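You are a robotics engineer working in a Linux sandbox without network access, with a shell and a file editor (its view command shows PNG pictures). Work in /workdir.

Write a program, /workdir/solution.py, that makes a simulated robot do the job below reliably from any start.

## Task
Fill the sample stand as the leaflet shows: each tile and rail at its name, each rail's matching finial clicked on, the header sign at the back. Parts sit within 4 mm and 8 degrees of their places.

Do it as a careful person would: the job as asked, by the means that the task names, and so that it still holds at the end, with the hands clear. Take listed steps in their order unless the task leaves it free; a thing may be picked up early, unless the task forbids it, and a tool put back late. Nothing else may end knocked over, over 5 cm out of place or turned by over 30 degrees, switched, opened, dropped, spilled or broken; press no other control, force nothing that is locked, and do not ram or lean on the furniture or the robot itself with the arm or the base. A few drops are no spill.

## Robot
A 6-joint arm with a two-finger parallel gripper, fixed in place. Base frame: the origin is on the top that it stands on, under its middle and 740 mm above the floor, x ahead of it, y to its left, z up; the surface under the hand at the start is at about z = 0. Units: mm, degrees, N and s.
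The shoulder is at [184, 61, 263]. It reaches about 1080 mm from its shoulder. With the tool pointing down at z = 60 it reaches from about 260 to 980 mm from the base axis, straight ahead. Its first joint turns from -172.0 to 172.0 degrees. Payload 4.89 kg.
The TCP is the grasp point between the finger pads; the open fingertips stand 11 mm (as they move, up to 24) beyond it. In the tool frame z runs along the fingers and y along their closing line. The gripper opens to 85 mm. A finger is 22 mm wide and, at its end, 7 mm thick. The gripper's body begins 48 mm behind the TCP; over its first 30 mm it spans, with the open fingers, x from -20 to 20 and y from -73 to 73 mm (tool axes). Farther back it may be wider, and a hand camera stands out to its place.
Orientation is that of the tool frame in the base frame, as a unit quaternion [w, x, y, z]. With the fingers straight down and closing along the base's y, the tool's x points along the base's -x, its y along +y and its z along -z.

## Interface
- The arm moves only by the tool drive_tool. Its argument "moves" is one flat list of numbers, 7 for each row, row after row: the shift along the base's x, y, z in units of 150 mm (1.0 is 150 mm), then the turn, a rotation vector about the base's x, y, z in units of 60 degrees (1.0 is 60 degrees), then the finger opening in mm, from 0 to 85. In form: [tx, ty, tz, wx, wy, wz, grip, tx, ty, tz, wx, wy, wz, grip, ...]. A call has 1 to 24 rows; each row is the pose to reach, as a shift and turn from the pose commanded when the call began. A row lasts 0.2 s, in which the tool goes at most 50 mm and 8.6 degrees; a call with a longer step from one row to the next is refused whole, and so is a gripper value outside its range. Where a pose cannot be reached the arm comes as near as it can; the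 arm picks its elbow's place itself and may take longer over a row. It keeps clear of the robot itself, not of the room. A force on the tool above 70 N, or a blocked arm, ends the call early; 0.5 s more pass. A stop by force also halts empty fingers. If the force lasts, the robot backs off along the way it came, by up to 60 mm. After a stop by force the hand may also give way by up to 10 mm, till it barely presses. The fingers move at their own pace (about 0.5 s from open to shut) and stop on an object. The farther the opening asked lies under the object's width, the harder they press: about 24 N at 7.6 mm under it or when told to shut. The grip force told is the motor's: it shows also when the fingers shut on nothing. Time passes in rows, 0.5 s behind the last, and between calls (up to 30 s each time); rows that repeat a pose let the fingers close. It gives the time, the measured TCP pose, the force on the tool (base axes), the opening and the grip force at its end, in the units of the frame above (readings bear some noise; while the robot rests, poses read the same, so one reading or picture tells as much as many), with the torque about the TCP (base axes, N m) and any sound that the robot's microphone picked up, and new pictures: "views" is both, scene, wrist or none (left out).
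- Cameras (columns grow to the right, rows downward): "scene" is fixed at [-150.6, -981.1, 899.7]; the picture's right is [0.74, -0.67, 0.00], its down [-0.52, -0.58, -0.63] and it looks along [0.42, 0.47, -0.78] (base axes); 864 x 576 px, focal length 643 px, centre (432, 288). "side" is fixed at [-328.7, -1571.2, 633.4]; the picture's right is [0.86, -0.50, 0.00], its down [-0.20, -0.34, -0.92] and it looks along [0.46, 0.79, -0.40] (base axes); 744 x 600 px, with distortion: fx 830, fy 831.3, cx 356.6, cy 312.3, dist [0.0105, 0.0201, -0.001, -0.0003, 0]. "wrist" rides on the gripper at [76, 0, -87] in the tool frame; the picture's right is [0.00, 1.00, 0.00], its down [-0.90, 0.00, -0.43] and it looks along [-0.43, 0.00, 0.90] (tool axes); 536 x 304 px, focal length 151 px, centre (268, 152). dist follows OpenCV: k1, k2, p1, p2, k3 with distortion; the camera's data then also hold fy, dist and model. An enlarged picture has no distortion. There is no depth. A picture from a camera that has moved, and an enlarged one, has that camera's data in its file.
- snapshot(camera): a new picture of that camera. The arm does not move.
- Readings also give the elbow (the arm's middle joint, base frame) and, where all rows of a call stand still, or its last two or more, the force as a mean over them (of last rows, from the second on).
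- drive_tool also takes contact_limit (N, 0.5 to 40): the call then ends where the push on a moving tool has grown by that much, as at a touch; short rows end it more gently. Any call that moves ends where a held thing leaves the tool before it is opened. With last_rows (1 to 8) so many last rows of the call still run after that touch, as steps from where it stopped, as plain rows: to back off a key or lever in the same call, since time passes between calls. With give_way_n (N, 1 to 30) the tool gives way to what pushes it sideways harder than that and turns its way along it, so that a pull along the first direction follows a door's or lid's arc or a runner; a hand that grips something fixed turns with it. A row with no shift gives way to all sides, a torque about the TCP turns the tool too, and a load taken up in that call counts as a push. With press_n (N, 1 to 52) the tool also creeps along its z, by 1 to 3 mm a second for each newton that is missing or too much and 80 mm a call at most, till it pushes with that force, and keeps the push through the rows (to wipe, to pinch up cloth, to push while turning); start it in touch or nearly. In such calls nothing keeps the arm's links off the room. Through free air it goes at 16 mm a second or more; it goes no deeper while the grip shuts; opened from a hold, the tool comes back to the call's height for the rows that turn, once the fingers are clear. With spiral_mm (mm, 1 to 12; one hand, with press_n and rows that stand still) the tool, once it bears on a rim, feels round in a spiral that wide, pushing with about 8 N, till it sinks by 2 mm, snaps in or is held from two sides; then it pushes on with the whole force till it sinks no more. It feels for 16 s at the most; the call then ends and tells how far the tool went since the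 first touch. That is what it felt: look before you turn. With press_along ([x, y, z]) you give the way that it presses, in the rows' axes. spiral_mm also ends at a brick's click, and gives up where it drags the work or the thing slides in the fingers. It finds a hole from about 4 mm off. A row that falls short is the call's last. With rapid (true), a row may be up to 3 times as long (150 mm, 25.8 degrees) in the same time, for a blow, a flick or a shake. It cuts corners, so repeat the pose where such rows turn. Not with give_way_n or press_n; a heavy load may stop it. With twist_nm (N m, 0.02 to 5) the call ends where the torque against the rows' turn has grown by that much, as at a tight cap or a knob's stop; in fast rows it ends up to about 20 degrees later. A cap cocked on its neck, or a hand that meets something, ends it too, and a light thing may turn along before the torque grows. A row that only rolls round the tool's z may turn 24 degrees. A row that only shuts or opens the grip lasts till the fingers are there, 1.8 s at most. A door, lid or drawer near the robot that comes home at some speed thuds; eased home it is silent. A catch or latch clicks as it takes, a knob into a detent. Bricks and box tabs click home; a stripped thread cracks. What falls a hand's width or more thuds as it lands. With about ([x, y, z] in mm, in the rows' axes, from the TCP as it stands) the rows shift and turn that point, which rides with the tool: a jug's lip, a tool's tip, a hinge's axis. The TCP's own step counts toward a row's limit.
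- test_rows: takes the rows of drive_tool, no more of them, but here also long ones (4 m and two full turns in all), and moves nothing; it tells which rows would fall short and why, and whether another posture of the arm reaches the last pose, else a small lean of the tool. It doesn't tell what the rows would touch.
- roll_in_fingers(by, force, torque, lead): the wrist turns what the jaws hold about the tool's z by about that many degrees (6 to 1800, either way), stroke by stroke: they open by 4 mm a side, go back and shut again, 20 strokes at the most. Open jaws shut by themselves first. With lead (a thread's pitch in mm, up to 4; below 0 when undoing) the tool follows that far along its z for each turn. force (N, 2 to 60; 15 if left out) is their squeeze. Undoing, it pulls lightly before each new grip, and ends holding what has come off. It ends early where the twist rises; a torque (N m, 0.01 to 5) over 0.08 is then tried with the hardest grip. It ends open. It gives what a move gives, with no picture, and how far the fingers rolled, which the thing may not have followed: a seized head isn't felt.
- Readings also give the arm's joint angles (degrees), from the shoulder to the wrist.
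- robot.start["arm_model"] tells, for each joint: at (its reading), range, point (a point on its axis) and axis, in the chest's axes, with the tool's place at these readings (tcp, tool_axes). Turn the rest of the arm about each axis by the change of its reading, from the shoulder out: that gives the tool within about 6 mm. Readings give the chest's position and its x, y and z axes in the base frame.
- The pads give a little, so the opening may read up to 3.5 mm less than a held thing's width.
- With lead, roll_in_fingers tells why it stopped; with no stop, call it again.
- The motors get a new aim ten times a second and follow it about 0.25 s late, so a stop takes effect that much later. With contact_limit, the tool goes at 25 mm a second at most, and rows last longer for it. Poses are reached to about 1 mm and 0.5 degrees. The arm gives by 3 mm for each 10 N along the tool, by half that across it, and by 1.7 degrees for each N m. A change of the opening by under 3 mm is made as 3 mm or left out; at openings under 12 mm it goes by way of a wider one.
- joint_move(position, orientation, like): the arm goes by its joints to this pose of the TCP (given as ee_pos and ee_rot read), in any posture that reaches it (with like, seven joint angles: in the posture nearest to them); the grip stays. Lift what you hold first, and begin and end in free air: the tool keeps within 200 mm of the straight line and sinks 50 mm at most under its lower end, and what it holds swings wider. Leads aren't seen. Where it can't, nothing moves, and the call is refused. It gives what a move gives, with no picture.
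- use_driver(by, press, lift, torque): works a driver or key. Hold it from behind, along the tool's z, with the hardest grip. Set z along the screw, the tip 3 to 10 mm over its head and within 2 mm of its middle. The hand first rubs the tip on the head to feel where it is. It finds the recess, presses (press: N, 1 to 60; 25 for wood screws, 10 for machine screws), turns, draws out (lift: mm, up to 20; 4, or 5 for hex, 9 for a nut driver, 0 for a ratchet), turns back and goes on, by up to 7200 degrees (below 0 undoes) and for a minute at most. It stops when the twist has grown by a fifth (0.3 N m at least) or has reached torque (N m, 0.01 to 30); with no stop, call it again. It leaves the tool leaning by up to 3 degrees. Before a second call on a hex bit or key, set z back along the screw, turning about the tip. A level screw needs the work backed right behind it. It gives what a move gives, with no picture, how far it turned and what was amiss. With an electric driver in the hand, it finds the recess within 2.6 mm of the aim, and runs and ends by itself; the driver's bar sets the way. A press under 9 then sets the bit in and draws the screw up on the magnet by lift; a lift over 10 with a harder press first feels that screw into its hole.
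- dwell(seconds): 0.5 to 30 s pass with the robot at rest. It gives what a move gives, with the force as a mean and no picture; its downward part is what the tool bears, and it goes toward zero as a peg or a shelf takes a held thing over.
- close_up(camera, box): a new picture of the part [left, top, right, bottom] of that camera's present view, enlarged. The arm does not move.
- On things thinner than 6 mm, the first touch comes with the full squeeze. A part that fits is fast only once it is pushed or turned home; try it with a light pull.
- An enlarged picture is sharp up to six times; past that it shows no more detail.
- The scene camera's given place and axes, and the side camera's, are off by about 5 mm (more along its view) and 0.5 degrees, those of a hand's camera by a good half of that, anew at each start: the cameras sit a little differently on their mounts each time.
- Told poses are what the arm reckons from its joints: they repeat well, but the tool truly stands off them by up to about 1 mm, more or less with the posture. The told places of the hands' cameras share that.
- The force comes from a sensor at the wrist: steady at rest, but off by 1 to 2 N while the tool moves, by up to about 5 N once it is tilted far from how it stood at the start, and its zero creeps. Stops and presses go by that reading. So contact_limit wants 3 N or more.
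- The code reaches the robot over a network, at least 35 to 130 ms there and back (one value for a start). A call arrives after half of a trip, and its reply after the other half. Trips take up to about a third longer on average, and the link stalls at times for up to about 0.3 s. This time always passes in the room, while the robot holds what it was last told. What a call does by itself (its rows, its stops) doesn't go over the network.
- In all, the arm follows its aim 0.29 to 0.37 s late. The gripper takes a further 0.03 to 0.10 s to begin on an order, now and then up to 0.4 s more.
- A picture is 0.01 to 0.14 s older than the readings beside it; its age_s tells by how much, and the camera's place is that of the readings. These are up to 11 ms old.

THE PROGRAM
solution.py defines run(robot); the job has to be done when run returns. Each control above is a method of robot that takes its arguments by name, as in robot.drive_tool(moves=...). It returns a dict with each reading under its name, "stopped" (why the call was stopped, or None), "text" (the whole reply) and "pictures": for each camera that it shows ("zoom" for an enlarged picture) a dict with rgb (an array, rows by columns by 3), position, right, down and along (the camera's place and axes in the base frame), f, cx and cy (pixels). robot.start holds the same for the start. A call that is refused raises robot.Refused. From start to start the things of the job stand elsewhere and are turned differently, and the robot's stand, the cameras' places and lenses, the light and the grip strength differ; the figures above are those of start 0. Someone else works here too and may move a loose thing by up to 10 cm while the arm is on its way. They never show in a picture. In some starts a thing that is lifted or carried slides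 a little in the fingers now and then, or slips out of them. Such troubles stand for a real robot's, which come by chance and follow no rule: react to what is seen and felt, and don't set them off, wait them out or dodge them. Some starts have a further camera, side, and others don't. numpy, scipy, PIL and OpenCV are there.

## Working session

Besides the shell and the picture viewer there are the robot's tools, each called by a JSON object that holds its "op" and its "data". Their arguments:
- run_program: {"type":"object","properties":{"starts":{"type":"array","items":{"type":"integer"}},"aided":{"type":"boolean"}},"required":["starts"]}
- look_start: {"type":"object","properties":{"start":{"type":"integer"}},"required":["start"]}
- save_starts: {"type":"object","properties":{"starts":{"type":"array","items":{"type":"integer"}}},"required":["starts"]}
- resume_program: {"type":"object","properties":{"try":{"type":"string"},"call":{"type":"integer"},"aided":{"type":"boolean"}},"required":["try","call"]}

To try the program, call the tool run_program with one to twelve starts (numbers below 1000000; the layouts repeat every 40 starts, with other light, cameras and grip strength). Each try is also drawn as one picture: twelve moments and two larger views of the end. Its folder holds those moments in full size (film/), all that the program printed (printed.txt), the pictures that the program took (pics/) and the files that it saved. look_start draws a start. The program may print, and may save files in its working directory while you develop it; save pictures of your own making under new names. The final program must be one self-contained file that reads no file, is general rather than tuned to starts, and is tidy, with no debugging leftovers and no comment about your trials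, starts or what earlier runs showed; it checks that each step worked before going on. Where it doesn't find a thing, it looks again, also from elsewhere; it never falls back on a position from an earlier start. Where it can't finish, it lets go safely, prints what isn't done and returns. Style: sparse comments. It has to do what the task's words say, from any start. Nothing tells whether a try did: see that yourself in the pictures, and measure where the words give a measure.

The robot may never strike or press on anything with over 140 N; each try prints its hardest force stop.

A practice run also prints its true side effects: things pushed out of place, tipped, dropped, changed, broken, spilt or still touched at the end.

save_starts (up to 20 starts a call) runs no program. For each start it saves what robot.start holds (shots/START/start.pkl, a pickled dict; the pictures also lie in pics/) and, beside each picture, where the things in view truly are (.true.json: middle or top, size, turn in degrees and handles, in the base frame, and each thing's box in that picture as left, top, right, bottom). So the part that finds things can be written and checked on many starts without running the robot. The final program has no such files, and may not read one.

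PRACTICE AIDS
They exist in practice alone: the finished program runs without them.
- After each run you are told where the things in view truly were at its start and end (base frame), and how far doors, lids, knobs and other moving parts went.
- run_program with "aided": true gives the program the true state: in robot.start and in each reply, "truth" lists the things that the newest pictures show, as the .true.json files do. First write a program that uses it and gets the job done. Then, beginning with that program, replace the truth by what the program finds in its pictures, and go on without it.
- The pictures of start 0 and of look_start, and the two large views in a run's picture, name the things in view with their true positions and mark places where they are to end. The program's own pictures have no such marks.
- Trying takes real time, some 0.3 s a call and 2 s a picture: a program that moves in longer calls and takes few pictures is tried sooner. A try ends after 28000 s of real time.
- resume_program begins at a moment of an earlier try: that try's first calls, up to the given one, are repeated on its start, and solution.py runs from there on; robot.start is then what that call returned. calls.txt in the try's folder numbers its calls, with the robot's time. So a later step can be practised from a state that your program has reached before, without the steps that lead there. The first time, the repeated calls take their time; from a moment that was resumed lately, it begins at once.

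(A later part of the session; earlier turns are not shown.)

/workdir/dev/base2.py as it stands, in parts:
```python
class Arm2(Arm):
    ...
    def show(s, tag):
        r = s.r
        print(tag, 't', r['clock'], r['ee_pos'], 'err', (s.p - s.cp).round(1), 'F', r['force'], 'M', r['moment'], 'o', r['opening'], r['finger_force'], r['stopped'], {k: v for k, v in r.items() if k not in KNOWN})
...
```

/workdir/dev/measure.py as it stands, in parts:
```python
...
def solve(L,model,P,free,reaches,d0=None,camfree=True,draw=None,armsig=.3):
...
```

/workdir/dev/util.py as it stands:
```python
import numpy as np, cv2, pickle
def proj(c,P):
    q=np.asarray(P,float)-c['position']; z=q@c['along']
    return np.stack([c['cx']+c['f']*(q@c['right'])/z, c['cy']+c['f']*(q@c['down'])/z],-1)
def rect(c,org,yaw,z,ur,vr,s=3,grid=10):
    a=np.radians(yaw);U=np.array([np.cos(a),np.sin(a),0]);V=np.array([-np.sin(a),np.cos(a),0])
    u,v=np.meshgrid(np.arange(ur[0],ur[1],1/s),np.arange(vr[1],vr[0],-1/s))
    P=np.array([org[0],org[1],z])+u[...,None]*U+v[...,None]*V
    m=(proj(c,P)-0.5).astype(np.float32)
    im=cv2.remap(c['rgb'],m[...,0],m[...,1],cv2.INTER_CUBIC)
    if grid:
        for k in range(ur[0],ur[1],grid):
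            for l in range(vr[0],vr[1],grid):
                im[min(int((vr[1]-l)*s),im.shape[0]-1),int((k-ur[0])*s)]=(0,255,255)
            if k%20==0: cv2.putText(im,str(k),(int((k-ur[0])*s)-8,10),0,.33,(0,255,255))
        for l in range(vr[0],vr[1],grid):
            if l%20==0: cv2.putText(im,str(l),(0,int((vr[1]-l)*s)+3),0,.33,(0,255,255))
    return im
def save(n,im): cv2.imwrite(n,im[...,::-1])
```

View /tmp/a.png

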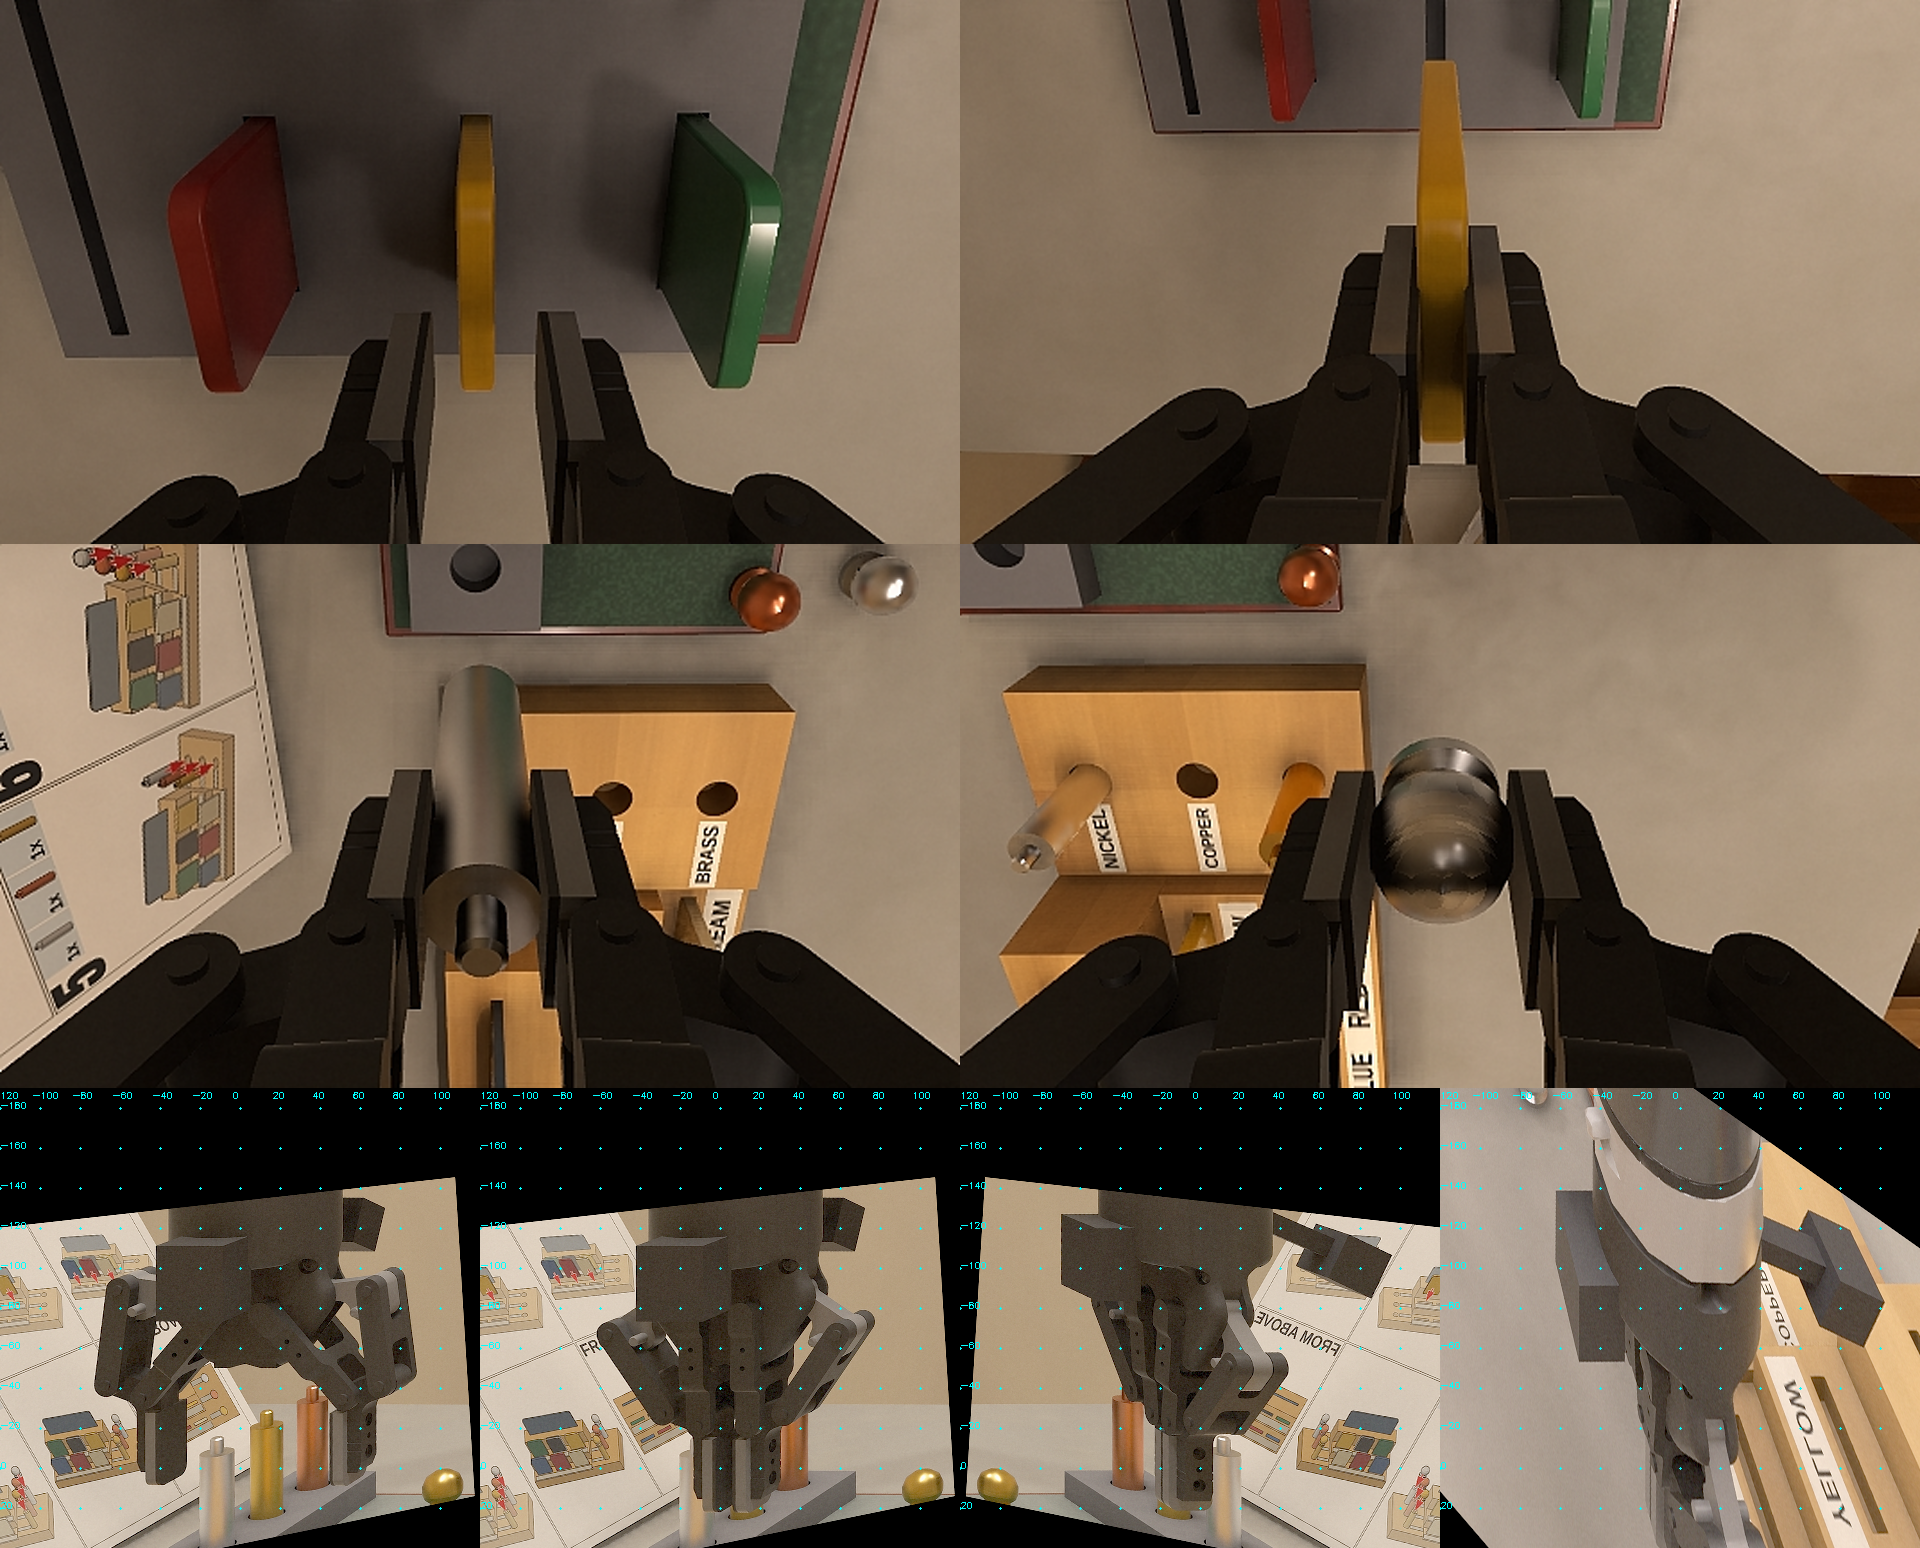

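```bash
cd /workdir && python3 - <<'E'
import sys; sys.path.insert(0,'dev')
from util import *
np.set_printoptions(suppress=True,precision=4,linewidth=200)
for run in ('004_start6','006_start6'):
  for c in pickle.load(open(f'runs/{run}/log.pkl','rb'))[:13]:
    if c['cam']=='wrist':
        R=c['R']; print(c['p'],(R.T@(c['position']-c['p'])).round(2),R.T@c['along'],R.T@c['right'])
E
```

```text
[ 520.3 -195.5  337.1] [ 77.07  -0.96 -87.47] [-0.4304  0.0016  0.9027] [ 0.0005  1.     -0.0015]
[ 520.4 -313.5  315.5] [ 77.14  -0.63 -86.87] [-0.4296 -0.0001  0.903 ] [0.0002 1.     0.0001]
[ 432.8 -300.1  301.3] [ 77.15   0.92 -87.09] [-0.4313  0.0011  0.9022] [ 0.0016  1.     -0.0004]
[ 608.4 -299.6  300.7] [ 75.45  -0.85 -87.5 ] [-0.4291 -0.0003  0.9032] [0.0009 1.     0.0008]
[ 570.6 -255.2  224.9] [ 77.53  -0.77 -87.5 ] [-0.4299  0.0002  0.9028] [0.0014 1.     0.0004]
[ 419.9 -255.   200.9] [ 77.15  -1.05 -87.42] [-0.4304  0.0011  0.9027] [ 0.001   1.     -0.0008]
[ 435.9 -300.1  205.4] [ 75.77  -0.9  -87.75] [-0.4287 -0.0003  0.9034] [-0.0001  1.      0.0002]
[ 614.4 -300.4  226.4] [ 75.48  -0.75 -87.05] [-0.4301 -0.0012  0.9028] [0.0002 1.     0.0015]
[ 799.8 -232.3  305.9] [ 77.34  -0.38 -87.15] [-0.4315  0.0011  0.9022] [ 0.0021  1.     -0.0002]
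[ 711.7 -320.5  305.7] [ 77.06   1.26 -87.3 ] [-0.431   0.0012  0.9024] [ 0.0001  1.     -0.0013]
[ 229.7 -278.   251.4] [ 77.26  -0.78 -87.42] [-0.4302  0.0017  0.9027] [ 0.0023  1.     -0.0009]
[ 283.9 -308.6  251.8] [ 76.26  -1.43 -87.42] [-0.4291  0.0002  0.9033] [0.0015 0.9999 0.0004]
[ 283.9 -308.6  251.8] [ 76.26  -1.43 -87.32] [-0.4291  0.0002  0.9033] [0.0015 0.9999 0.0004]
[ 822.5 -439.   124.9] [ 76.86   0.74 -87.6 ] [-0.4298  0.0006  0.903 ] [ 0.0012  1.     -0.0001]
[ 822.9 -438.9  240. ] [ 77.13   0.75 -87.45] [-0.4315  0.001   0.902 ] [ 0.001   1.     -0.0005]
[ 573.5 -359.2  169.6] [ 76.6   0.6 -87.2] [-0.43    0.0015  0.9028] [ 0.0017  1.     -0.0007]
[ 574.2 -359.8  151.8] [ 77.03   1.   -87.25] [-0.431   0.0013  0.9023] [ 0.0014  1.     -0.0008]
[ 865.  -321.3  124.9] [ 76.69   1.14 -87.41] [-0.4298 -0.0003  0.903 ] [0.0012 1.     0.001 ]
[ 865.  -321.2  239.9] [ 76.88   0.94 -87.46] [-0.4312  0.0005  0.9022] [ 0.0011  1.     -0.0001]
[ 503.9 -302.1  129.6] [ 76.68   0.68 -87.45] [-0.4309  0.0015  0.9024] [ 0.0002  1.     -0.0015]
[ 503.8 -302.9  107.7] [ 77.05   0.81 -87.31] [-0.4297  0.0001  0.9029] [ 0.      1.     -0.0002]
[ 766.2 -265.9  124.9] [ 76.61   0.81 -87.71] [-0.4299  0.0009  0.9029] [ 0.0002  1.0001 -0.0009]
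[ 765.9 -265.8  239.6] [ 76.82   0.72 -87.51] [-0.4295  0.0011  0.903 ] [ 0.0006  1.0001 -0.0009]
[ 504.2 -247.2  106.1] [ 76.65   0.93 -87.51] [-0.429   0.0015  0.9033] [-0.0004  1.     -0.0018]
```

```bash
mkdir -p /workdir/src && cd /workdir && cat > src/a_geometry.py <<'E'
"""Fill the sample stand: header sign, tiles, rails, then finials, in the leaflet's order.

Things are found by fitting their edges in the pictures. Poses are 4 x 4 matrices; mm, degrees, N.
"""
import itertools

import cv2
import numpy as np
from scipy.optimize import linear_sum_assignment
from scipy.spatial.transform import Rotation

UP = np.array([0., 0., 1.])


class Trouble(Exception):
    """A step did not work."""


# ---------------------------------------------------------------- poses

def frame(place=(0, 0, 0), turn=(0, 0, 0)):
    pose = np.eye(4)
    pose[:3, :3] = Rotation.from_rotvec(turn, degrees=True).as_matrix()
    pose[:3, 3] = place
    return pose


def flat(x, y, yaw, z=0):
    return frame((x, y, z), (0, 0, yaw))


def hand(place, heading, lean=0):
    """Tool pose: fingers down, camera behind them as seen along heading, tips leaned forward."""
    return frame(place, (0, 0, heading)) @ frame(turn=(0, 180 - lean, 0))


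def inv(pose):
    return np.linalg.inv(pose)


def apply(pose, points):
    return np.asarray(points, float) @ pose[:3, :3].T + pose[:3, 3]


def raised(pose, height):
    return frame((0, 0, height)) @ pose


def backed(pose, distance):
    return pose @ frame((0, 0, -distance))


def turn_of(pose):
    return Rotation.from_matrix(pose[:3, :3]).as_rotvec(degrees=True)


def yaw_of(pose):
    return np.degrees(np.arctan2(pose[1, 0], pose[0, 0]))


def wrap(angle):
    return (angle + 180) % 360 - 180


def norm(v):
    return np.linalg.norm(v, axis=-1)


def unit(v):
    return v / np.maximum(norm(v), 1e-9)[..., None]


def angle(a, b):
    return np.degrees(np.arccos(np.clip(unit(a) @ unit(b), -1, 1)))


def swing(a, b):
    """The least turn that takes direction a to direction b."""
    return unit(np.cross(a, b)) * angle(a, b)


def grid(*axes):
    return np.stack(np.meshgrid(*axes, indexing='ij'), -1).reshape(-1, len(axes)).astype(float)


# ---------------------------------------------------------------- shapes

def line(a, b, step=5.):
    """Edge samples: rows of point and tangent."""
    a, b = np.array(a, float), np.array(b, float)
    count = max(3, int(norm(b - a) / step))
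    share = (np.arange(count)[:, None] + 1) / (count + 1)
    return np.hstack([a + share * (b - a), np.tile(unit(b - a), (count, 1))])


def rectangle(x0, x1, y0, y1, z, step=5.):
    corners = [(x0, y0, z), (x1, y0, z), (x1, y1, z), (x0, y1, z)]
    return np.vstack([line(corners[i - 1], corners[i], step) for i in range(4)])


def circle(centre, radius, count=24, axis=UP):
    a = unit(np.cross(axis, [1, 0, 0] if abs(axis[0]) < .8 else [0, 1, 0]))
    b = np.cross(axis, a)
    t = np.linspace(0, 2 * np.pi, count, endpoint=False)[:, None]
    return np.hstack([centre + radius * (np.cos(t) * a + np.sin(t) * b), np.cos(t) * b - np.sin(t) * a])


def box(x0, x1, y0, y1, z0, z1, rounding=0):
    """A solid: middle, half sizes, and a radius that is added all round."""
    return [(x0 + x1) / 2, (y0 + y1) / 2, (z0 + z1) / 2,
            abs(x1 - x0) / 2, abs(y1 - y0) / 2, abs(z1 - z0) / 2, rounding]


def shaded(points, eye, solids):
    """Which points the solids hide from the eye."""
    half = solids[:, 3:6] + .85 * solids[:, 6:] - .3
    ray = eye - points
    ray = np.where(abs(ray) < 1e-6, 1e-6, ray)[:, None]
    offset = solids[:, :3] - points[:, None]
    a, b = (offset - half) / ray, (offset + half) / ray
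    enter, leave = np.minimum(a, b).max(2), np.maximum(a, b).min(2)
    return ((leave > np.maximum(enter, 0)) & (enter < 1)).any(1)


def gap(points, solids):
    """Each point's distance from the solids; below 0 inside."""
    out = abs(points[:, None] - solids[:, :3]) - solids[:, 3:6]
    return (norm(np.maximum(out, 0)) + np.minimum(out.max(2), 0) - solids[:, 6]).min(1)


def patch(colour, xs, ys, z):
    points = grid(xs, ys, [z])
    return np.hstack([points, np.tile(colour, (len(points), 1))])


WOOD, PAPER, TABLE = (200, 150, 80), (205, 200, 190), (140, 140, 135)
FOAM, FELT = (82, 80, 88), (55, 80, 60)


def table_round(x, y):
    xs, ys = np.linspace(-x, x, 8), np.linspace(-y, y, 6)
    return [patch(TABLE, xs, [-y - 16, y + 16], 0), patch(TABLE, [-x - 14, x + 14], ys, 0)]


class Block:
    """Boxes with fixed edges, and coloured patches to spot them by."""

    def __init__(self, solids, lines=(), patches=()):
        self.solids = np.array(solids, float)
        self.lines = np.vstack(lines) if lines else np.zeros((0, 6))
        self.patches = np.vstack(patches) if patches else None
        self.middle = np.zeros(3)

    def edges(self, eye):
        return self.lines[~shaded(self.lines[:, :3], eye, self.solids)]


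class Plate:
    """A tile or the sign: x across, y through, z up from the middle of its foot."""

    def __init__(self, width, thickness, height, corner, bevel):
        self.width, self.thickness, self.height, self.bevel = width, thickness, height, bevel
        self.middle = np.array([0, 0, height / 2])
        self.solids = np.array([box(-width / 2, width / 2, -thickness / 2, thickness / 2, 0, height)])
        self.core = grid(np.linspace(-.4, .4, 6) * width, [0], np.linspace(.1, .9, 7) * height)
        a, b = width / 2 - corner, height / 2 - corner
        centres = np.array([(a, 0, b), (-a, 0, b), (-a, 0, -b), (a, 0, -b)]) + self.middle
        rim = []
        for i, centre in enumerate(centres):
            for t in np.radians(90 * i + np.array([15, 45, 75, 90])):
                out = np.array([np.cos(t), 0, np.sin(t)])
                rim.append([*centre, *out])
            rim += [[*p[:3], *out] for p in line(centre, centres[(i + 1) % 4], 3.5)]
        rim = np.array(rim)
        self.corner, self.centres = corner, centres
        self.out = rim[:, 3:]
        self.rim = rim[:, :3] + (corner - bevel) * self.out

    def edges(self, eye):
        """The outline: where the line of sight grazes the rounded borders of the two faces."""
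        found = []
        across = np.array([0., 1., 0.])
        for side in (-1, 1):
            spine = self.rim + side * (self.thickness / 2 - self.bevel) * across
            sight = eye - spine
            wall, face = (sight * self.out).sum(1), side * sight[:, 1]
            grazed = (wall > self.bevel) != (face > self.bevel)
            bulge = unit(abs(face)[:, None] * self.out + side * abs(wall)[:, None] * across)
            found.append(np.hstack([spine + self.bevel * bulge, np.cross(self.out, across)])[grazed])
        for centre, sign in itertools.product(self.centres, (-1, 1)):
            sight = (eye - centre)[[0, 2]]
            t = np.arctan2(sight[1], sight[0]) + sign * np.arccos(min(1, self.corner / norm(sight)))
            out = np.array([np.cos(t), 0, np.sin(t)])
            if (out * (centre - self.middle) >= 0).all():
                reach = (self.thickness / 2 - self.bevel) * across
                found.append(line(centre + self.corner * out - reach, centre + self.corner * out + reach, 1))
        return np.vstack(found)


class Turned:
    """A rail or finial: drums (radius, from z, to z) and perhaps a ball (radius, z) on one axis."""

    def __init__(self, drums, ball, solids):
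        self.drums, self.ball, self.solids = drums, ball, np.array(solids, float)
        self.height = ball[0] + ball[1] if ball else drums[-1][2]
        self.thickness = 2 * (ball or drums[0])[0]
        self.middle = np.array([0, 0, ball[1] if ball else drums[0][2] / 2])
        if ball:
            self.core = self.middle + grid(*[np.linspace(-6, 6, 4)] * 3)
        else:
            self.core = grid([-4, 4], [-4, 4], np.linspace(5, 75, 10))

    def inside(self, points):
        radius, z = norm(points[..., :2]), points[..., 2]
        within = norm(points - self.middle) < self.ball[0] - .15 if self.ball else np.zeros(z.shape, bool)
        for r, z0, z1 in self.drums:
            within |= (radius < r - .15) & (z > z0 + .15) & (z < z1 - .15)
        return within

    def edges(self, eye):
        found = []
        for r, z0, z1 in self.drums:
            found += [circle((0, 0, z), r, int(8 + 2 * r)) for z in (z0, z1)]
            if z1 - z0 > 5 and norm(eye[:2]) > r:
                for sign in (-1, 1):
                    t = np.arctan2(eye[1], eye[0]) + sign * np.arccos(r / norm(eye[:2]))
                    x, y = r * np.cos(t), r * np.sin(t)
                    found.append(line((x, y, z0), (x, y, z1), 3))
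        if self.ball:
            r, sight = self.ball[0], eye - self.middle
            sine = r / norm(sight)
            found.append(circle(self.middle + unit(sight) * r * sine, r * np.sqrt(1 - sine ** 2), 48, unit(sight)))
        found = np.vstack(found)
        steps = np.array([0, 1, 2, 3.5, 5, 7, 10, 13, 17, 21, 26])[:, None, None]
        return found[~self.inside(found[:, :3] + steps * unit(eye - found[:, :3])).any(0)]


TILE = Plate(54, 8, 72, 7, 1.2)
SIGN = Plate(180, 5, 75, 8, .8)
RAIL = Turned([(10, 0, 80), (4, 80, 89.3)], None,
              [box(0, 0, 0, 0, 10, 70, 10), box(-8, 8, -8, 8, 0, 80), box(0, 0, 0, 0, 80, 86, 4)])
FINIAL = Turned([(12, 0, 3.2)], (13.5, 18.5), [box(0, 0, 0, 0, 18.5, 18.5, 13.5), box(-9, 9, -9, 9, 2, 2, 2)])

# Sockets: where a part's foot rests, in its holder's frame (x along, y to the back), and their depth.
SIGN_SEAT = (-55, 60, 74)
TILE_SEATS = [(x, y, z) for y, z in ((4, 34), (-51, 10)) for x in (15, -55, -125)]
RAIL_SEATS = [(115, y, 10) for y in (54, 0, -54)]
SIGN_BERTH = (0, 100, 11)
TILE_BERTHS = [(x, y, 11) for x in (-48, 48) for y in (-75, -15, 45)]
RAIL_BERTHS = [(x, 50, 11) for x in (-55, 0, 55)]
DEPTH = {SIGN: 16, TILE: 16, RAIL: 24, FINIAL: 10}

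STAND = Block(
    [box(-165, 55, -85, -30, 0, 26), box(-165, 55, -30, 25, 0, 50),
     box(-165, 55, 25, 85, 0, 90), box(55, 165, -85, 85, 0, 34)],
    [line((-165, -85, 26), (55, -85, 26), 8), line((-165, -85, 26), (-165, -30, 26)),
     line((-165, -30, 50), (55, -30, 50), 8), line((-165, -30, 50), (-165, 25, 50)),
     line((55, -30, 50), (55, 25, 50)), rectangle(-165, 55, 25, 85, 90, 8),
     line((55, -85, 34), (165, -85, 34)), line((165, -85, 34), (165, 85, 34)),
     line((55, 85, 34), (165, 85, 34)), rectangle(-145.6, 35.6, 56.9, 63.1, 90)]
    + [rectangle(x - 27.6, x + 27.6, y - 4.6, y + 4.6, z + 16) for x, y, z in TILE_SEATS]
    + [circle((x, y, 34), 10.4) for x, y, _ in RAIL_SEATS],
    [patch(WOOD, np.linspace(-155, 45, 7), [36, 76], 90), patch(WOOD, [136, 156], np.linspace(-75, 75, 6), 34),
     patch(WOOD, [75, 100], [-76, -27, 27], 34), patch(PAPER, np.linspace(-150, 40, 8), [-72], 26),
     patch(PAPER, np.linspace(-150, 40, 8), [-17], 50), patch(WOOD, np.linspace(-150, 40, 5), [-38], 26)]
    + table_round(165, 85))

TILE_BOARD = Block(
    [box(-110, 110, -130, 130, 0, 9), box(-100, 100, -100, 120, 0, 27)],
    [rectangle(-109.7, 109.7, -129.7, 129.7, 8, 8), rectangle(-100, 100, -100, 120, 27, 8)],
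    [patch(FOAM, [-92, 0, 92], np.linspace(-90, 110, 7), 27), patch(FOAM, [-48, 48], [-92, -45, 15, 75], 27),
     patch(FELT, np.linspace(-95, 95, 12), [-116], 9)] + table_round(110, 130))

RAIL_BOARD = Block(
    [box(-95, 95, -95, 95, 0, 9), box(-85, 85, 20, 80, 0, 29)],
    [rectangle(-94.7, 94.7, -94.7, 94.7, 8, 7), rectangle(-85, 85, 20, 80, 29)]
    + [circle((x, y, 29), 11, 16) for x, y, _ in RAIL_BERTHS],
    [patch(FELT, np.linspace(-80, 80, 6), [-80, -50, -20, 5], 9),
     patch(FOAM, [-77, -28, 28, 77], [29, 50, 71], 29)] + table_round(95, 95))

# The leaflet's frame lies at the middle of its lower edge; the sheet leans back from there.
SHEET = frame(turn=(63, 0, 0))
LEAFLET = Block(
    [box(-210, 210, .51 * z, 193, 0, z + 15) for z in range(0, 265, 15)], (),
    [np.hstack([apply(SHEET, p[:, :3]), p[:, 3:]]) for p in (
        patch(PAPER, np.linspace(-195, 195, 9), [15, 140, 282], 0), patch(PAPER, [-198, 198], [50, 100, 190, 240], 0),
        patch(TABLE, np.linspace(-195, 195, 9), [315], 0), patch(TABLE, [-228, 228], np.linspace(20, 280, 7), 0))]
    + [patch(TABLE, np.linspace(-195, 195, 9), [-14], 0)])

ARM_AXIS = np.array([60., 0.])
ROBOT = Block([box(-110, 160, -205, 140, 62, 102), box(60, 60, 0, 0, 160, 280, 70),
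               box(-85, -85, -160, -160, 100, 900, 40), box(-70, 100, -110, 80, 0, 62)])


def fingertip(opening):
    """How far the fingertips stand beyond the TCP."""
    return np.sqrt(57.5 ** 2 - (opening / 2 - 5.5) ** 2) - 33.3


def gripper(opening):
    """The hand's solids in the tool frame; the camera comes last."""
    h, tip = opening / 2, fingertip(opening)
    solids = []
    for s in (-1, 1):
        solids += [box(-11, 11, s * h, s * (h + 7.5), tip - 38, tip),
                   box(-8, 8, s * (h + 7), s * (h + 14), tip - 38, tip - 6),
                   box(-17, 17, s * (h + 1), s * (h + 22), tip - 50, tip - 37),
                   box(-17, 17, s * (h + 1), s * (h + 33), tip - 60, tip - 44),
                   box(-18, 18, s * (.6 * h + 1), s * (.6 * h + 47), tip - 73, tip - 58),
                   box(-20, 20, s * 4, s * (63 + .25 * h), -98, tip - 71)]
    return np.array(solids + [box(-20, 20, -30, 30, -80, -50), box(-40, 40, -42, 42, -200, -72),
                              box(-52, 52, -52, 52, -300, -200), box(-62, -30, -20, 20, -122, -74),
                              box(40, 96, -16, 16, -125, -82)])


def skin(solids):
    """Points on the solids' faces, closest together on the small ones."""
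    points = []
    for solid in solids:
        half = solid[3:6] + solid[6]
        step = np.clip(np.sort(half)[1] / 1.6, 5, 22)
        lattice = grid(*[np.linspace(-1, 1, int(np.ceil(2 * h / step)) + 1) for h in half])
        points.append(solid[:3] + half * lattice[abs(lattice).max(1) == 1])
    return np.vstack(points)


class Thing:
    def __init__(self, name, shape, pose=None):
        self.name, self.shape, self.pose = name, shape, pose

    @property
    def middle(self):
        return apply(self.pose, self.shape.middle)


E
cat > src/b_vision.py <<'E'
# ---------------------------------------------------------------- vision

class View:
    """A picture and the camera that took it. mount holds that camera's calibrated correction."""

    def __init__(self, picture, told, mount, tool, opening):
        self.told, self.mount, self.tool, self.opening = told, mount, tool, opening
        self.f, self.centre = picture['f'], np.array([picture['cx'], picture['cy']]) - .5
        self.rgb = cv2.GaussianBlur(np.asarray(picture['rgb'], np.float32), (0, 0), .7)
        self.size = np.array(self.rgb.shape[1::-1])

    @property
    def pose(self):
        return self.told @ self.mount.pose

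    @property
    def eye(self):
        return self.pose[:3, 3]

    def project(self, points):
        local = apply(inv(self.pose), points)
        return self.centre + self.f * local[..., :2] / np.maximum(local[..., 2:], 1e-3)

    def within(self, pixels, margin=3):
        return ((pixels > margin) & (pixels < self.size - 1 - margin)).all(-1)

    def sample(self, pixels, image=None):
        image = self.rgb if image is None else image
        where = np.clip(pixels, -9, 9999).astype(np.float32).reshape(-1, 2)
        count = len(where)
        where = np.vstack([where, np.zeros((1024 - count % 1024, 2), np.float32)]).reshape(-1, 1024, 2)
        values = cv2.remap(image, where, None, cv2.INTER_LINEAR, borderMode=cv2.BORDER_REPLICATE)
        return values.reshape(where.size // 2, -1)[:count].reshape(*pixels.shape[:-1], -1)

    def sees(self, points, others=()):
        seen = self.within(self.project(points), 4)
        hand_solids = gripper(self.opening)
        if norm(self.eye - self.tool[:3, 3]) < 150:
            hand_solids = hand_solids[:-1]
        for pose, solids in [(self.tool, hand_solids)] + [(t.pose, t.shape.solids) for t in others]:
            back = inv(pose)
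            seen[seen] = ~shaded(apply(back, points[seen]), apply(back, self.eye), solids)
        return seen


class Trace:
    """A thing's expected edges in one view, with the picture's contrast across each of them."""

    def __init__(self, shape, pose, view, others=()):
        edges = shape.edges(apply(inv(pose), view.eye))
        points, tangents = apply(pose, edges[:, :3]), edges[:, 3:] @ pose[:3, :3].T
        keep = view.sees(points, others) & (norm(np.cross(tangents, unit(points - view.eye))) > .15)
        self.view, self.points, tangents = view, points[keep], tangents[keep]
        self.pixels = view.project(self.points)
        self.along = unit(view.project(self.points + .1 * tangents) - self.pixels)
        self.across = self.along[:, ::-1] * [1, -1]
        moved = [view.project(self.points + .1 * axis) - self.pixels for axis in np.eye(3)]
        self.rate = np.stack([(m * self.across).sum(1) * 10 for m in moved], 1)
        self.scale = norm(self.rate)

    def jacobian(self, axes):
        """Pixels across the edge for each mm and degree that the points move about the frame axes."""
        lever = np.radians(np.cross(self.points - axes[:3, 3], self.rate))
        return np.hstack([self.rate @ axes[:3, :3], lever @ axes[:3, :3]])

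    def contrast(self, reach):
        """Offsets in half pixels up to reach, and the strength of an edge (0 to 1) at each."""
        offsets = np.arange(-2 * reach - 1, 2 * reach + 2) / 2
        lines = self.pixels[:, None] + offsets[:, None] * self.across[:, None]
        colours = sum(self.view.sample(lines + k * self.along[:, None]) for k in (-2, -.7, .7, 2)) / 4
        slope = norm(colours[:, 2:] - colours[:, :-2]) / (colours.mean((1, 2))[:, None] + 30)
        return offsets[1:-1], slope / (slope + .08)

    def nearest(self, width):
        """Each edge's offset to the likeliest contrast peak within about width pixels, and its strength."""
        offsets, strength = self.contrast(int(2 * np.max(width, initial=1)) + 2)
        left, middle, right = strength[:, :-2], strength[:, 1:-1], strength[:, 2:]
        peaks = middle * (middle >= left) * (middle > right)
        best = np.argmax(peaks * np.exp(-.5 * (offsets[1:-1] / width[:, None]) ** 2), 1)
        rows = np.arange(len(best))
        a, b, c = left[rows, best], middle[rows, best], right[rows, best]
        shift = np.clip((a - c) / np.minimum(a - 2 * b + c, -1e-6) / 4, -.25, .25)
        return offsets[1:-1][best] + shift, peaks[rows, best]

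    def hits(self):
        tolerance = np.maximum(.7, .3 * self.scale)
        offset, strength = self.nearest(1.5 * tolerance)
        return (abs(offset) < tolerance) & (strength > .25)


def support(shape, pose, views, others=()):
    """The share of the expected edges that the pictures show."""
    hits = np.concatenate([Trace(shape, pose, view, others).hits() for view in views])
    return hits.sum() / (len(hits) + 4)


def best_jump(traces, jacobians, spread, random):
    """The change of pose, within about twice spread, that lays most edges on contrast."""
    jacobian = np.vstack(jacobians) * spread
    reach = int(min(2.5 * norm(jacobian).max() + 4, 70))
    strength = np.vstack([trace.contrast(reach)[1] for trace in traces]).astype(np.float32)
    strength -= cv2.blur(strength, (25, 1))
    rows = np.arange(len(strength))[::1 + len(strength) // 400]
    best, typical = np.zeros(len(spread)), np.median(norm(jacobian))
    for size in (1, .4, .15, .06):
        soft = cv2.GaussianBlur(strength, (0, 0), max(.5, .35 * size * typical), sigmaY=.01)
        trials = best + size * random.normal(size=(2500, len(spread)))
        trials[0] = best
        cells = np.clip(np.rint(2 * (trials @ jacobian[rows].T + reach)), 0, 4 * reach).astype(int)
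        best = trials[np.argmax(soft[rows, cells].mean(1) - .002 * (trials ** 2).sum(1))]
    return best * spread


def fit(thing, views, spread, others=(), axes=None, mount_spread=None, jumps=1):
    """Move the thing's pose onto the pictures' edges, and return its support.

    spread is the doubt in mm and degrees about axes (default: its own axes at its middle).
    With mount_spread the camera's mount is calibrated along with it.
    """
    others = [other for other in others if other is not thing]
    axes = thing.pose @ frame(thing.shape.middle) if axes is None else axes
    mount = views[0].mount
    first_pose, first_mount = thing.pose, mount.pose
    spread = np.maximum(np.r_[spread, np.zeros(6) if mount_spread is None else mount_spread], 1e-4)
    change, random = np.zeros(12), np.random.default_rng(0)
    for width in [None] * jumps + [3, 2, 1.4, 1, 1]:
        traces = [t for t in (Trace(thing.shape, thing.pose, view, others) for view in views) if len(t.points)]
        if sum(len(trace.points) for trace in traces) < 12:
            return 0.
        jacobians = [np.hstack([t.jacobian(axes @ frame(change[:3])), -t.jacobian(t.view.pose)]) for t in traces]
        if width is None:
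            change += best_jump(traces, jacobians, spread / (3 if change.any() else 1), random)
        else:
            normal, pull = np.diag(spread ** -2), -change / spread ** 2
            for trace, jacobian in zip(traces, jacobians):
                noise = np.hypot(.35, .12 * trace.scale)
                offset, strength = trace.nearest(2 * width * noise)
                weight = strength / (2 * noise) ** 2 / (1 + (offset / (width * noise)) ** 2) ** 1.5
                normal += jacobian.T @ (weight[:, None] * jacobian)
                pull += jacobian.T @ (weight * offset)
            change += np.linalg.solve(normal, pull)
        thing.pose = axes @ frame(change[:3], change[3:6]) @ inv(axes) @ first_pose
        if mount_spread is not None:
            mount.pose = first_mount @ frame(change[6:9], change[9:])
    return support(thing.shape, thing.pose, views, others)


def tones(rgb):
    """Brightness and two hues, on a log scale so that a colour cast only shifts them."""
    r, g, b = np.moveaxis(np.log(np.asarray(rgb, np.float32) + 8), -1, 0)
    return np.stack([(r + g + b) / 5, 2 * (r - g), 1.5 * (g - b)], -1)


def likeness(shape, places, view, blur):
    """How well the view's colours correlate with the shape's patches at each place (x, y, yaw)."""
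    scale = view.f / norm(view.eye - [*places[:, :2].mean(0), 0])
    image = cv2.GaussianBlur(tones(view.rgb), (0, 0), max(.5, blur * scale))
    wanted = tones(shape.patches[:, 3:])
    wanted -= wanted.mean(0)
    scores = np.zeros(len(places))
    for yaw in np.unique(places[:, 2]):
        rows = np.flatnonzero(places[:, 2] == yaw)
        points = apply(flat(0, 0, yaw), shape.patches[:, :3]) + places[rows, None] * [1, 1, 0]
        pixels = view.project(points)
        seen = view.within(pixels)[..., None]
        found = view.sample(pixels, image)
        found = (found - (found * seen).sum(1, keepdims=True) / (seen.sum(1, keepdims=True) + 1e-6)) * seen
        energy = (found ** 2).sum((1, 2)) + .02 * len(wanted)
        scores[rows] = (found * wanted).sum((1, 2)) / np.sqrt(energy * (wanted ** 2).sum())
    return scores


def peaks(places, scores, count, apart):
    """The best places that differ by more than apart in some coordinate."""
    found, scores = [], scores.copy()
    while len(found) < count and scores.max(initial=-9) > -9:
        best = np.argmax(scores)
        found.append((places[best], scores[best]))
        offset = places - places[best]
        offset[:, 2] = wrap(offset[:, 2])
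        scores[(abs(offset) <= apart).all(1)] = -9
    return found


def spot(shape, views, centre, radius, count):
    """The likeliest poses of a block within radius of centre, with their scores."""
    def score(places, blur):
        return sum(np.maximum(likeness(shape, places, view, blur), 0) ** 2 for view in views)

    steps = np.arange(-radius, radius + 1, 16)
    places = grid(centre[0] + steps, centre[1] + steps, np.arange(0, 360, 10))
    places = places[norm(places[:, :2] - centre) <= radius]
    found = []
    for place, _ in peaks(places, score(places, 6), count + 2, (50, 50, 30)):
        near = place + grid(np.arange(-20, 21, 4), np.arange(-20, 21, 4), np.arange(-10, 11, 2))
        scores = score(near, 3)
        found.append((flat(*near[np.argmax(scores)]), scores.max()))
    return sorted(found, key=lambda item: -item[1])[:count]


E
cat > dev/t_spot.py <<'E'
import sys,pickle,json,glob,time
exec(open('/workdir/src/a_geometry.py').read()+open('/workdir/src/b_vision.py').read())
def mk(s,n):
    c=s['pictures'][n]; T=np.eye(4); T[:3,:3]=Rotation.from_matrix(np.array([c['right'],c['down'],c['along']]).T).as_matrix(); T[:3,3]=c['position']
    tool=np.eye(4); tool[:3,:3]=Rotation.from_quat(s['ee_rot'],scalar_first=True).as_matrix(); tool[:3,3]=s['ee_pos']
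    return View(c,T,Thing('m',None,np.eye(4)),tool,85)
def truth(i):
    T={}
    for f in glob.glob(f'/workdir/shots/{i}/pics/*.true.json'):
        for t in json.load(open(f))['things']: T[t['name']]=t
    P={}
    g=lambda n:flat(*T[n]['centre'][:2],T[n]['yaw'])
    P['stand']=g('sample stand'); P['tb']=g('header sign')@flat(0,-100,0); P['rb']=g('brass rail sample')@flat(0,-50,0)
    if 'stand leaflet' in T: P['leaf']=g('stand leaflet')@flat(0,-96.5,0)
    return P,T
if __name__=='__main__':
  for i in map(int,sys.argv[1:]):
    s=pickle.load(open(f'/workdir/shots/{i}/start.pkl','rb')); V=[mk(s,'scene'),mk(s,'wrist')]; P,_=truth(i)
    t=time.time(); out=f'{i:2d} '
    for n,sh in(('stand',STAND),('tb',TILE_BOARD),('rb',RAIL_BOARD),('leaf',LEAFLET)):
        r=spot(sh,V,np.array([300,0.]),850,3) if n=='stand' else spot(sh,V,c,550,3)
        if n=='stand': c=r[0][0][:2,3]
        ref=P.get(n,P['rb']@flat(0,140,0))
        out+=f'| {n} '+' '.join(f"{sc:.2f}({norm((p-ref)[:2,3]):.0f},{wrap(yaw_of(p)-yaw_of(ref)):.0f})" for p,sc in r)
    print(out,f'{time.time()-t:.0f}s',flush=True)
E
export OMP_NUM_THREADS=1; (python3 dev/t_spot.py $(seq 0 19) > /tmp/o1 & python3 dev/t_spot.py $(seq 20 39) > /tmp/o2; wait); cat /tmp/o1 /tmp/o2
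```

```text
 0 | stand 0.87(5,1) 0.40(616,139) 0.39(620,131)| tb 0.49(4,-0) 0.32(628,2) 0.28(656,-30)| rb 0.93(12,4) 0.86(64,-180) 0.42(6,-28)| leaf 0.24(69,4) 0.13(503,-160) 0.12(688,92) 21s
 1 | stand 0.76(3,-2) 0.34(76,-160) 0.29(82,-2)| tb 0.53(1,0) 0.39(228,-180) 0.31(39,0)| rb 0.70(4,2) 0.61(72,174) 0.27(38,-52)| leaf 0.11(219,54) 0.11(47,-176) 0.10(612,-120) 23s
 2 | stand 0.53(15,0) 0.28(446,-172) 0.27(412,-134)| tb 0.24(581,166) 0.23(598,2) 0.21(549,30)| rb 0.66(6,-2) 0.48(77,176) 0.26(26,-30)| leaf 0.14(441,-67) 0.13(106,113) 0.12(422,-49) 23s
 3 | stand 0.53(21,1) 0.30(465,-171) 0.29(411,-123)| tb 0.55(8,0) 0.33(244,-180) 0.30(590,10)| rb 0.75(10,-2) 0.62(85,172) 0.36(22,-30)| leaf 0.16(16,-2) 0.14(370,-102) 0.13(357,-70) 21s
 4 | stand 1.03(6,-1) 0.49(38,-1) 0.34(95,-173)| tb 0.35(612,0) 0.34(598,2) 0.34(653,-30)| rb 0.87(4,2) 0.71(76,178) 0.46(42,-6)| leaf 0.15(311,-126) 0.15(126,10) 0.13(460,-58) 21s
 5 | stand 0.58(9,-3) 0.41(105,179) 0.37(480,53)| tb 0.31(616,168) 0.25(199,168) 0.24(677,-152)| rb 0.52(68,-180) 0.48(9,4) 0.31(21,-26)| leaf 0.16(33,-8) 0.15(186,-160) 0.14(230,158) 20s
 6 | stand 0.94(6,0) 0.40(47,0) 0.32(71,-154)| tb 0.69(7,-1) 0.37(233,-179) 0.32(574,153)| rb 0.58(2,-2) 0.56(76,176) 0.36(77,150)| leaf 0.19(573,-80) 0.11(625,-50) 0.11(625,-68) 19s
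 7 | stand 0.66(5,-1) 0.46(49,3) 0.39(214,-89)| tb 0.36(223,179) 0.25(189,145) 0.21(193,-161)| rb 0.15(654,172) 0.15(584,178) 0.13(622,-2)| leaf 0.13(49,2) 0.09(724,-156) 0.08(637,34) 20s
 8 | stand 0.45(2,2) 0.31(64,22) 0.31(73,-2)| tb 0.25(102,25) 0.24(153,-149) 0.23(216,-179)| rb 0.20(607,178) 0.14(646,66) 0.14(634,90)| leaf 0.12(36,2) 0.11(465,140) 0.10(621,-138) 20s
 9 | stand 0.83(3,0) 0.40(46,-2) 0.33(70,-156)| tb 0.62(1,0) 0.32(585,8) 0.30(583,8)| rb 0.72(7,1) 0.54(77,173) 0.34(7,-91)| leaf 0.19(6,0) 0.14(347,-108) 0.14(451,-46) 24s
10 | stand 0.91(2,1) 0.38(644,133) 0.37(590,95)| tb 0.53(16,-4) 0.34(616,-0) 0.33(607,-2)| rb 0.80(10,4) 0.66(68,176) 0.31(6,-92)| leaf 0.35(50,4) 0.17(519,-162) 0.16(561,160) 25s
11 | stand 0.81(5,-0) 0.48(49,2) 0.32(212,-86)| tb 0.31(225,-179) 0.25(586,1) 0.20(144,-139)| rb 0.52(7,-6) 0.37(64,172) 0.25(31,-30)| leaf 0.23(35,2) 0.13(767,-46) 0.10(661,0) 26s
12 | stand 0.98(5,2) 0.44(584,96) 0.43(613,98)| tb 0.36(607,-0) 0.30(616,-0) 0.26(555,24)| rb 0.74(4,6) 0.57(72,178) 0.32(25,-36)| leaf 0.38(51,-4) 0.19(581,-170) 0.17(242,-122) 26s
13 | stand 0.61(4,-0) 0.42(194,-90) 0.37(222,-80)| tb 0.36(224,178) 0.23(233,-180) 0.22(18,-4)| rb 0.15(644,-179) 0.13(683,-179) 0.12(621,-91)| leaf 0.13(6,-1) 0.10(668,115) 0.10(734,-153) 23s
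14 | stand 0.81(6,2) 0.36(191,-88) 0.36(201,-88)| tb 0.57(13,-0) 0.54(229,-180) 0.33(227,174)| rb 0.15(60,176) 0.12(26,2) 0.10(666,6)| leaf 0.17(63,-6) 0.10(483,128) 0.09(600,-136) 24s
15 | stand 0.88(4,0) 0.31(416,-140) 0.29(133,56)| tb 0.31(3,2) 0.21(172,-160) 0.18(115,22)| rb 0.13(612,173) 0.11(674,175) 0.11(670,-1)| leaf 0.16(636,67) 0.15(618,105) 0.15(665,-73) 27s
16 | stand 0.54(14,2) 0.37(637,156) 0.36(701,156)| tb 0.37(602,-0) 0.31(627,178) 0.24(609,178)| rb 1.04(4,-0) 0.72(84,-180) 0.41(13,-30)| leaf 0.21(13,-4) 0.19(518,8) 0.14(238,170) 25s
17 | stand 0.70(9,1) 0.38(48,1) 0.29(475,-167)| tb 0.58(8,0) 0.34(232,-180) 0.27(87,2)| rb 0.45(6,2) 0.42(76,-180) 0.28(30,46)| leaf 0.12(480,-66) 0.12(409,-48) 0.12(150,2) 23s
18 | stand 0.59(6,-0) 0.50(61,-0) 0.32(95,30)| tb 0.20(225,-179) 0.17(185,149) 0.15(207,153)| rb 0.14(20,-3) 0.13(687,-11) 0.12(613,177)| leaf 0.12(51,1) 0.10(767,-3) 0.09(618,-27) 26s
19 | stand 0.77(3,4) 0.38(195,-86) 0.32(110,-172)| tb 0.41(243,166) 0.35(217,168) 0.29(5,0)| rb 0.30(13,16) 0.26(72,178) 0.15(36,-46)| leaf 0.14(90,6) 0.11(129,-170) 0.10(262,-146) 23s
20 | stand 0.62(12,-0) 0.45(48,-0) 0.40(211,-88)| tb 0.31(216,-180) 0.24(156,-160) 0.22(115,20)| rb 0.17(656,176) 0.12(707,176) 0.11(685,36)| leaf 0.15(50,-6) 0.10(630,-148) 0.09(594,-154) 24s
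21 | stand 0.80(13,1) 0.33(636,163) 0.32(600,151)| tb 0.25(617,4) 0.25(607,-2) 0.22(59,-12)| rb 0.50(2,8) 0.46(74,178) 0.24(20,-28)| leaf 0.32(43,2) 0.14(169,-136) 0.13(648,-110) 23s
22 | stand 0.70(4,1) 0.34(77,37) 0.32(54,-169)| tb 0.40(195,169) 0.39(594,-3) 0.38(618,179)| rb 0.98(72,-178) 0.95(2,-2) 0.44(24,30)| leaf 0.19(38,-4) 0.19(240,164) 0.18(195,-162) 23s
23 | stand 0.94(6,0) 0.36(50,-2) 0.34(87,-176)| tb 0.57(21,0) 0.36(216,-180) 0.26(596,16)| rb 0.62(16,4) 0.45(60,-180) 0.37(19,34)| leaf 0.14(42,0) 0.13(128,-14) 0.12(579,-70) 20s
24 | stand 0.94(5,-1) 0.39(661,143) 0.35(723,151)| tb 0.33(589,161) 0.32(610,-175) 0.32(8,-3)| rb 0.68(69,176) 0.67(7,-2) 0.42(32,-46)| leaf 0.23(54,-0) 0.15(338,156) 0.13(227,134) 20s
25 | stand 0.78(2,0) 0.45(53,2) 0.44(198,-90)| tb 0.37(224,-180) 0.23(232,-178) 0.20(15,-2)| rb 0.37(11,0) 0.27(73,178) 0.21(29,44)| leaf 0.15(33,-4) 0.10(441,138) 0.10(522,-136) 21s
26 | stand 1.01(2,-1) 0.31(95,-175) 0.29(90,21)| tb 0.34(9,0) 0.32(232,-180) 0.32(608,6)| rb 0.87(4,2) 0.70(72,-180) 0.39(32,-34)| leaf 0.19(8,-1) 0.18(320,-113) 0.16(51,71) 22s
27 | stand 0.84(4,1) 0.45(483,-177) 0.44(680,103)| tb 0.28(608,170) 0.27(619,-8) 0.25(224,-180)| rb 0.62(68,176) 0.54(4,-0) 0.33(30,-30)| leaf 0.15(304,162) 0.14(524,94) 0.12(242,-154) 19s
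28 | stand 0.63(4,1) 0.27(417,-131) 0.26(457,-169)| tb 0.51(13,0) 0.34(228,-180) 0.32(568,154)| rb 0.73(2,0) 0.51(72,178) 0.30(11,86)| leaf 0.22(10,-0) 0.13(84,104) 0.12(382,-80) 21s
29 | stand 0.94(4,1) 0.37(66,-175) 0.34(193,-93)| tb 0.41(220,164) 0.40(204,166) 0.32(220,-180)| rb 0.26(13,8) 0.13(56,178) 0.12(23,-20)| leaf 0.12(99,-166) 0.11(223,110) 0.10(170,110) 21s
30 | stand 0.87(7,-1) 0.30(95,179) 0.29(57,33)| tb 0.29(212,-180) 0.23(24,-2) 0.20(629,-88)| rb 0.31(56,-180) 0.26(24,2) 0.18(8,-90)| leaf 0.12(235,-20) 0.11(713,-74) 0.11(617,90) 25s
31 | stand 1.01(6,0) 0.38(62,0) 0.29(402,168)| tb 0.41(9,0) 0.33(232,-180) 0.22(637,-34)| rb 0.35(10,6) 0.30(72,-176) 0.26(68,158)| leaf 0.17(551,-78) 0.15(188,116) 0.15(566,-100) 26s
32 | stand 0.82(7,1) 0.33(86,1) 0.30(79,-1)| tb 0.26(161,-148) 0.19(93,28) 0.19(143,-146)| rb 0.21(6,4) 0.17(56,-180) 0.13(36,48)| leaf 0.11(213,3) 0.11(496,-53) 0.10(264,1) 26s
33 | stand 0.91(2,2) 0.39(73,2) 0.38(190,-88)| tb 0.34(228,-180) 0.22(232,-178) 0.20(228,-176)| rb 0.16(586,-180) 0.14(665,-172) 0.14(8,0)| leaf 0.13(22,4) 0.11(621,-140) 0.11(669,-68) 22s
34 | stand 1.03(2,0) 0.49(45,2) 0.38(58,4)| tb 0.35(232,-178) 0.32(4,-4) 0.24(235,174)| rb 0.24(7,-5) 0.20(75,179) 0.19(638,-177)| leaf 0.13(619,-123) 0.12(709,-73) 0.12(85,13) 23s
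35 | stand 0.77(6,3) 0.38(63,1) 0.34(68,1)| tb 0.45(224,-180) 0.27(12,-0) 0.27(216,174)| rb 0.55(66,-177) 0.46(7,5) 0.27(14,-37)| leaf 0.18(277,171) 0.15(143,-95) 0.15(231,-167) 26s
36 | stand 0.70(6,2) 0.31(48,2) 0.27(91,-156)| tb 0.44(21,2) 0.33(224,-180) 0.27(581,-4)| rb 0.56(4,-4) 0.36(81,-180) 0.30(20,26)| leaf 0.11(50,136) 0.11(420,-52) 0.11(439,-120) 25s
37 | stand 1.02(4,0) 0.49(48,0) 0.26(90,0)| tb 0.32(222,179) 0.29(15,-3) 0.26(223,179)| rb 0.31(14,0) 0.29(64,178) 0.17(76,88)| leaf 0.16(639,-86) 0.14(628,-104) 0.13(595,-54) 25s
38 | stand 0.59(7,-1) 0.39(593,83) 0.37(634,103)| tb 0.30(615,-4) 0.23(206,164) 0.22(183,166)| rb 0.58(4,-0) 0.51(64,178) 0.18(7,-90)| leaf 0.26(44,-0) 0.11(512,-40) 0.11(772,-28) 26s
39 | stand 1.01(6,-0) 0.41(633,138) 0.40(594,96)| tb 0.38(612,2) 0.36(653,-28) 0.36(11,-0)| rb 1.10(8,4) 0.77(72,178) 0.45(24,-32)| leaf 0.32(12,2) 0.22(485,174) 0.20(502,-160) 23s
```

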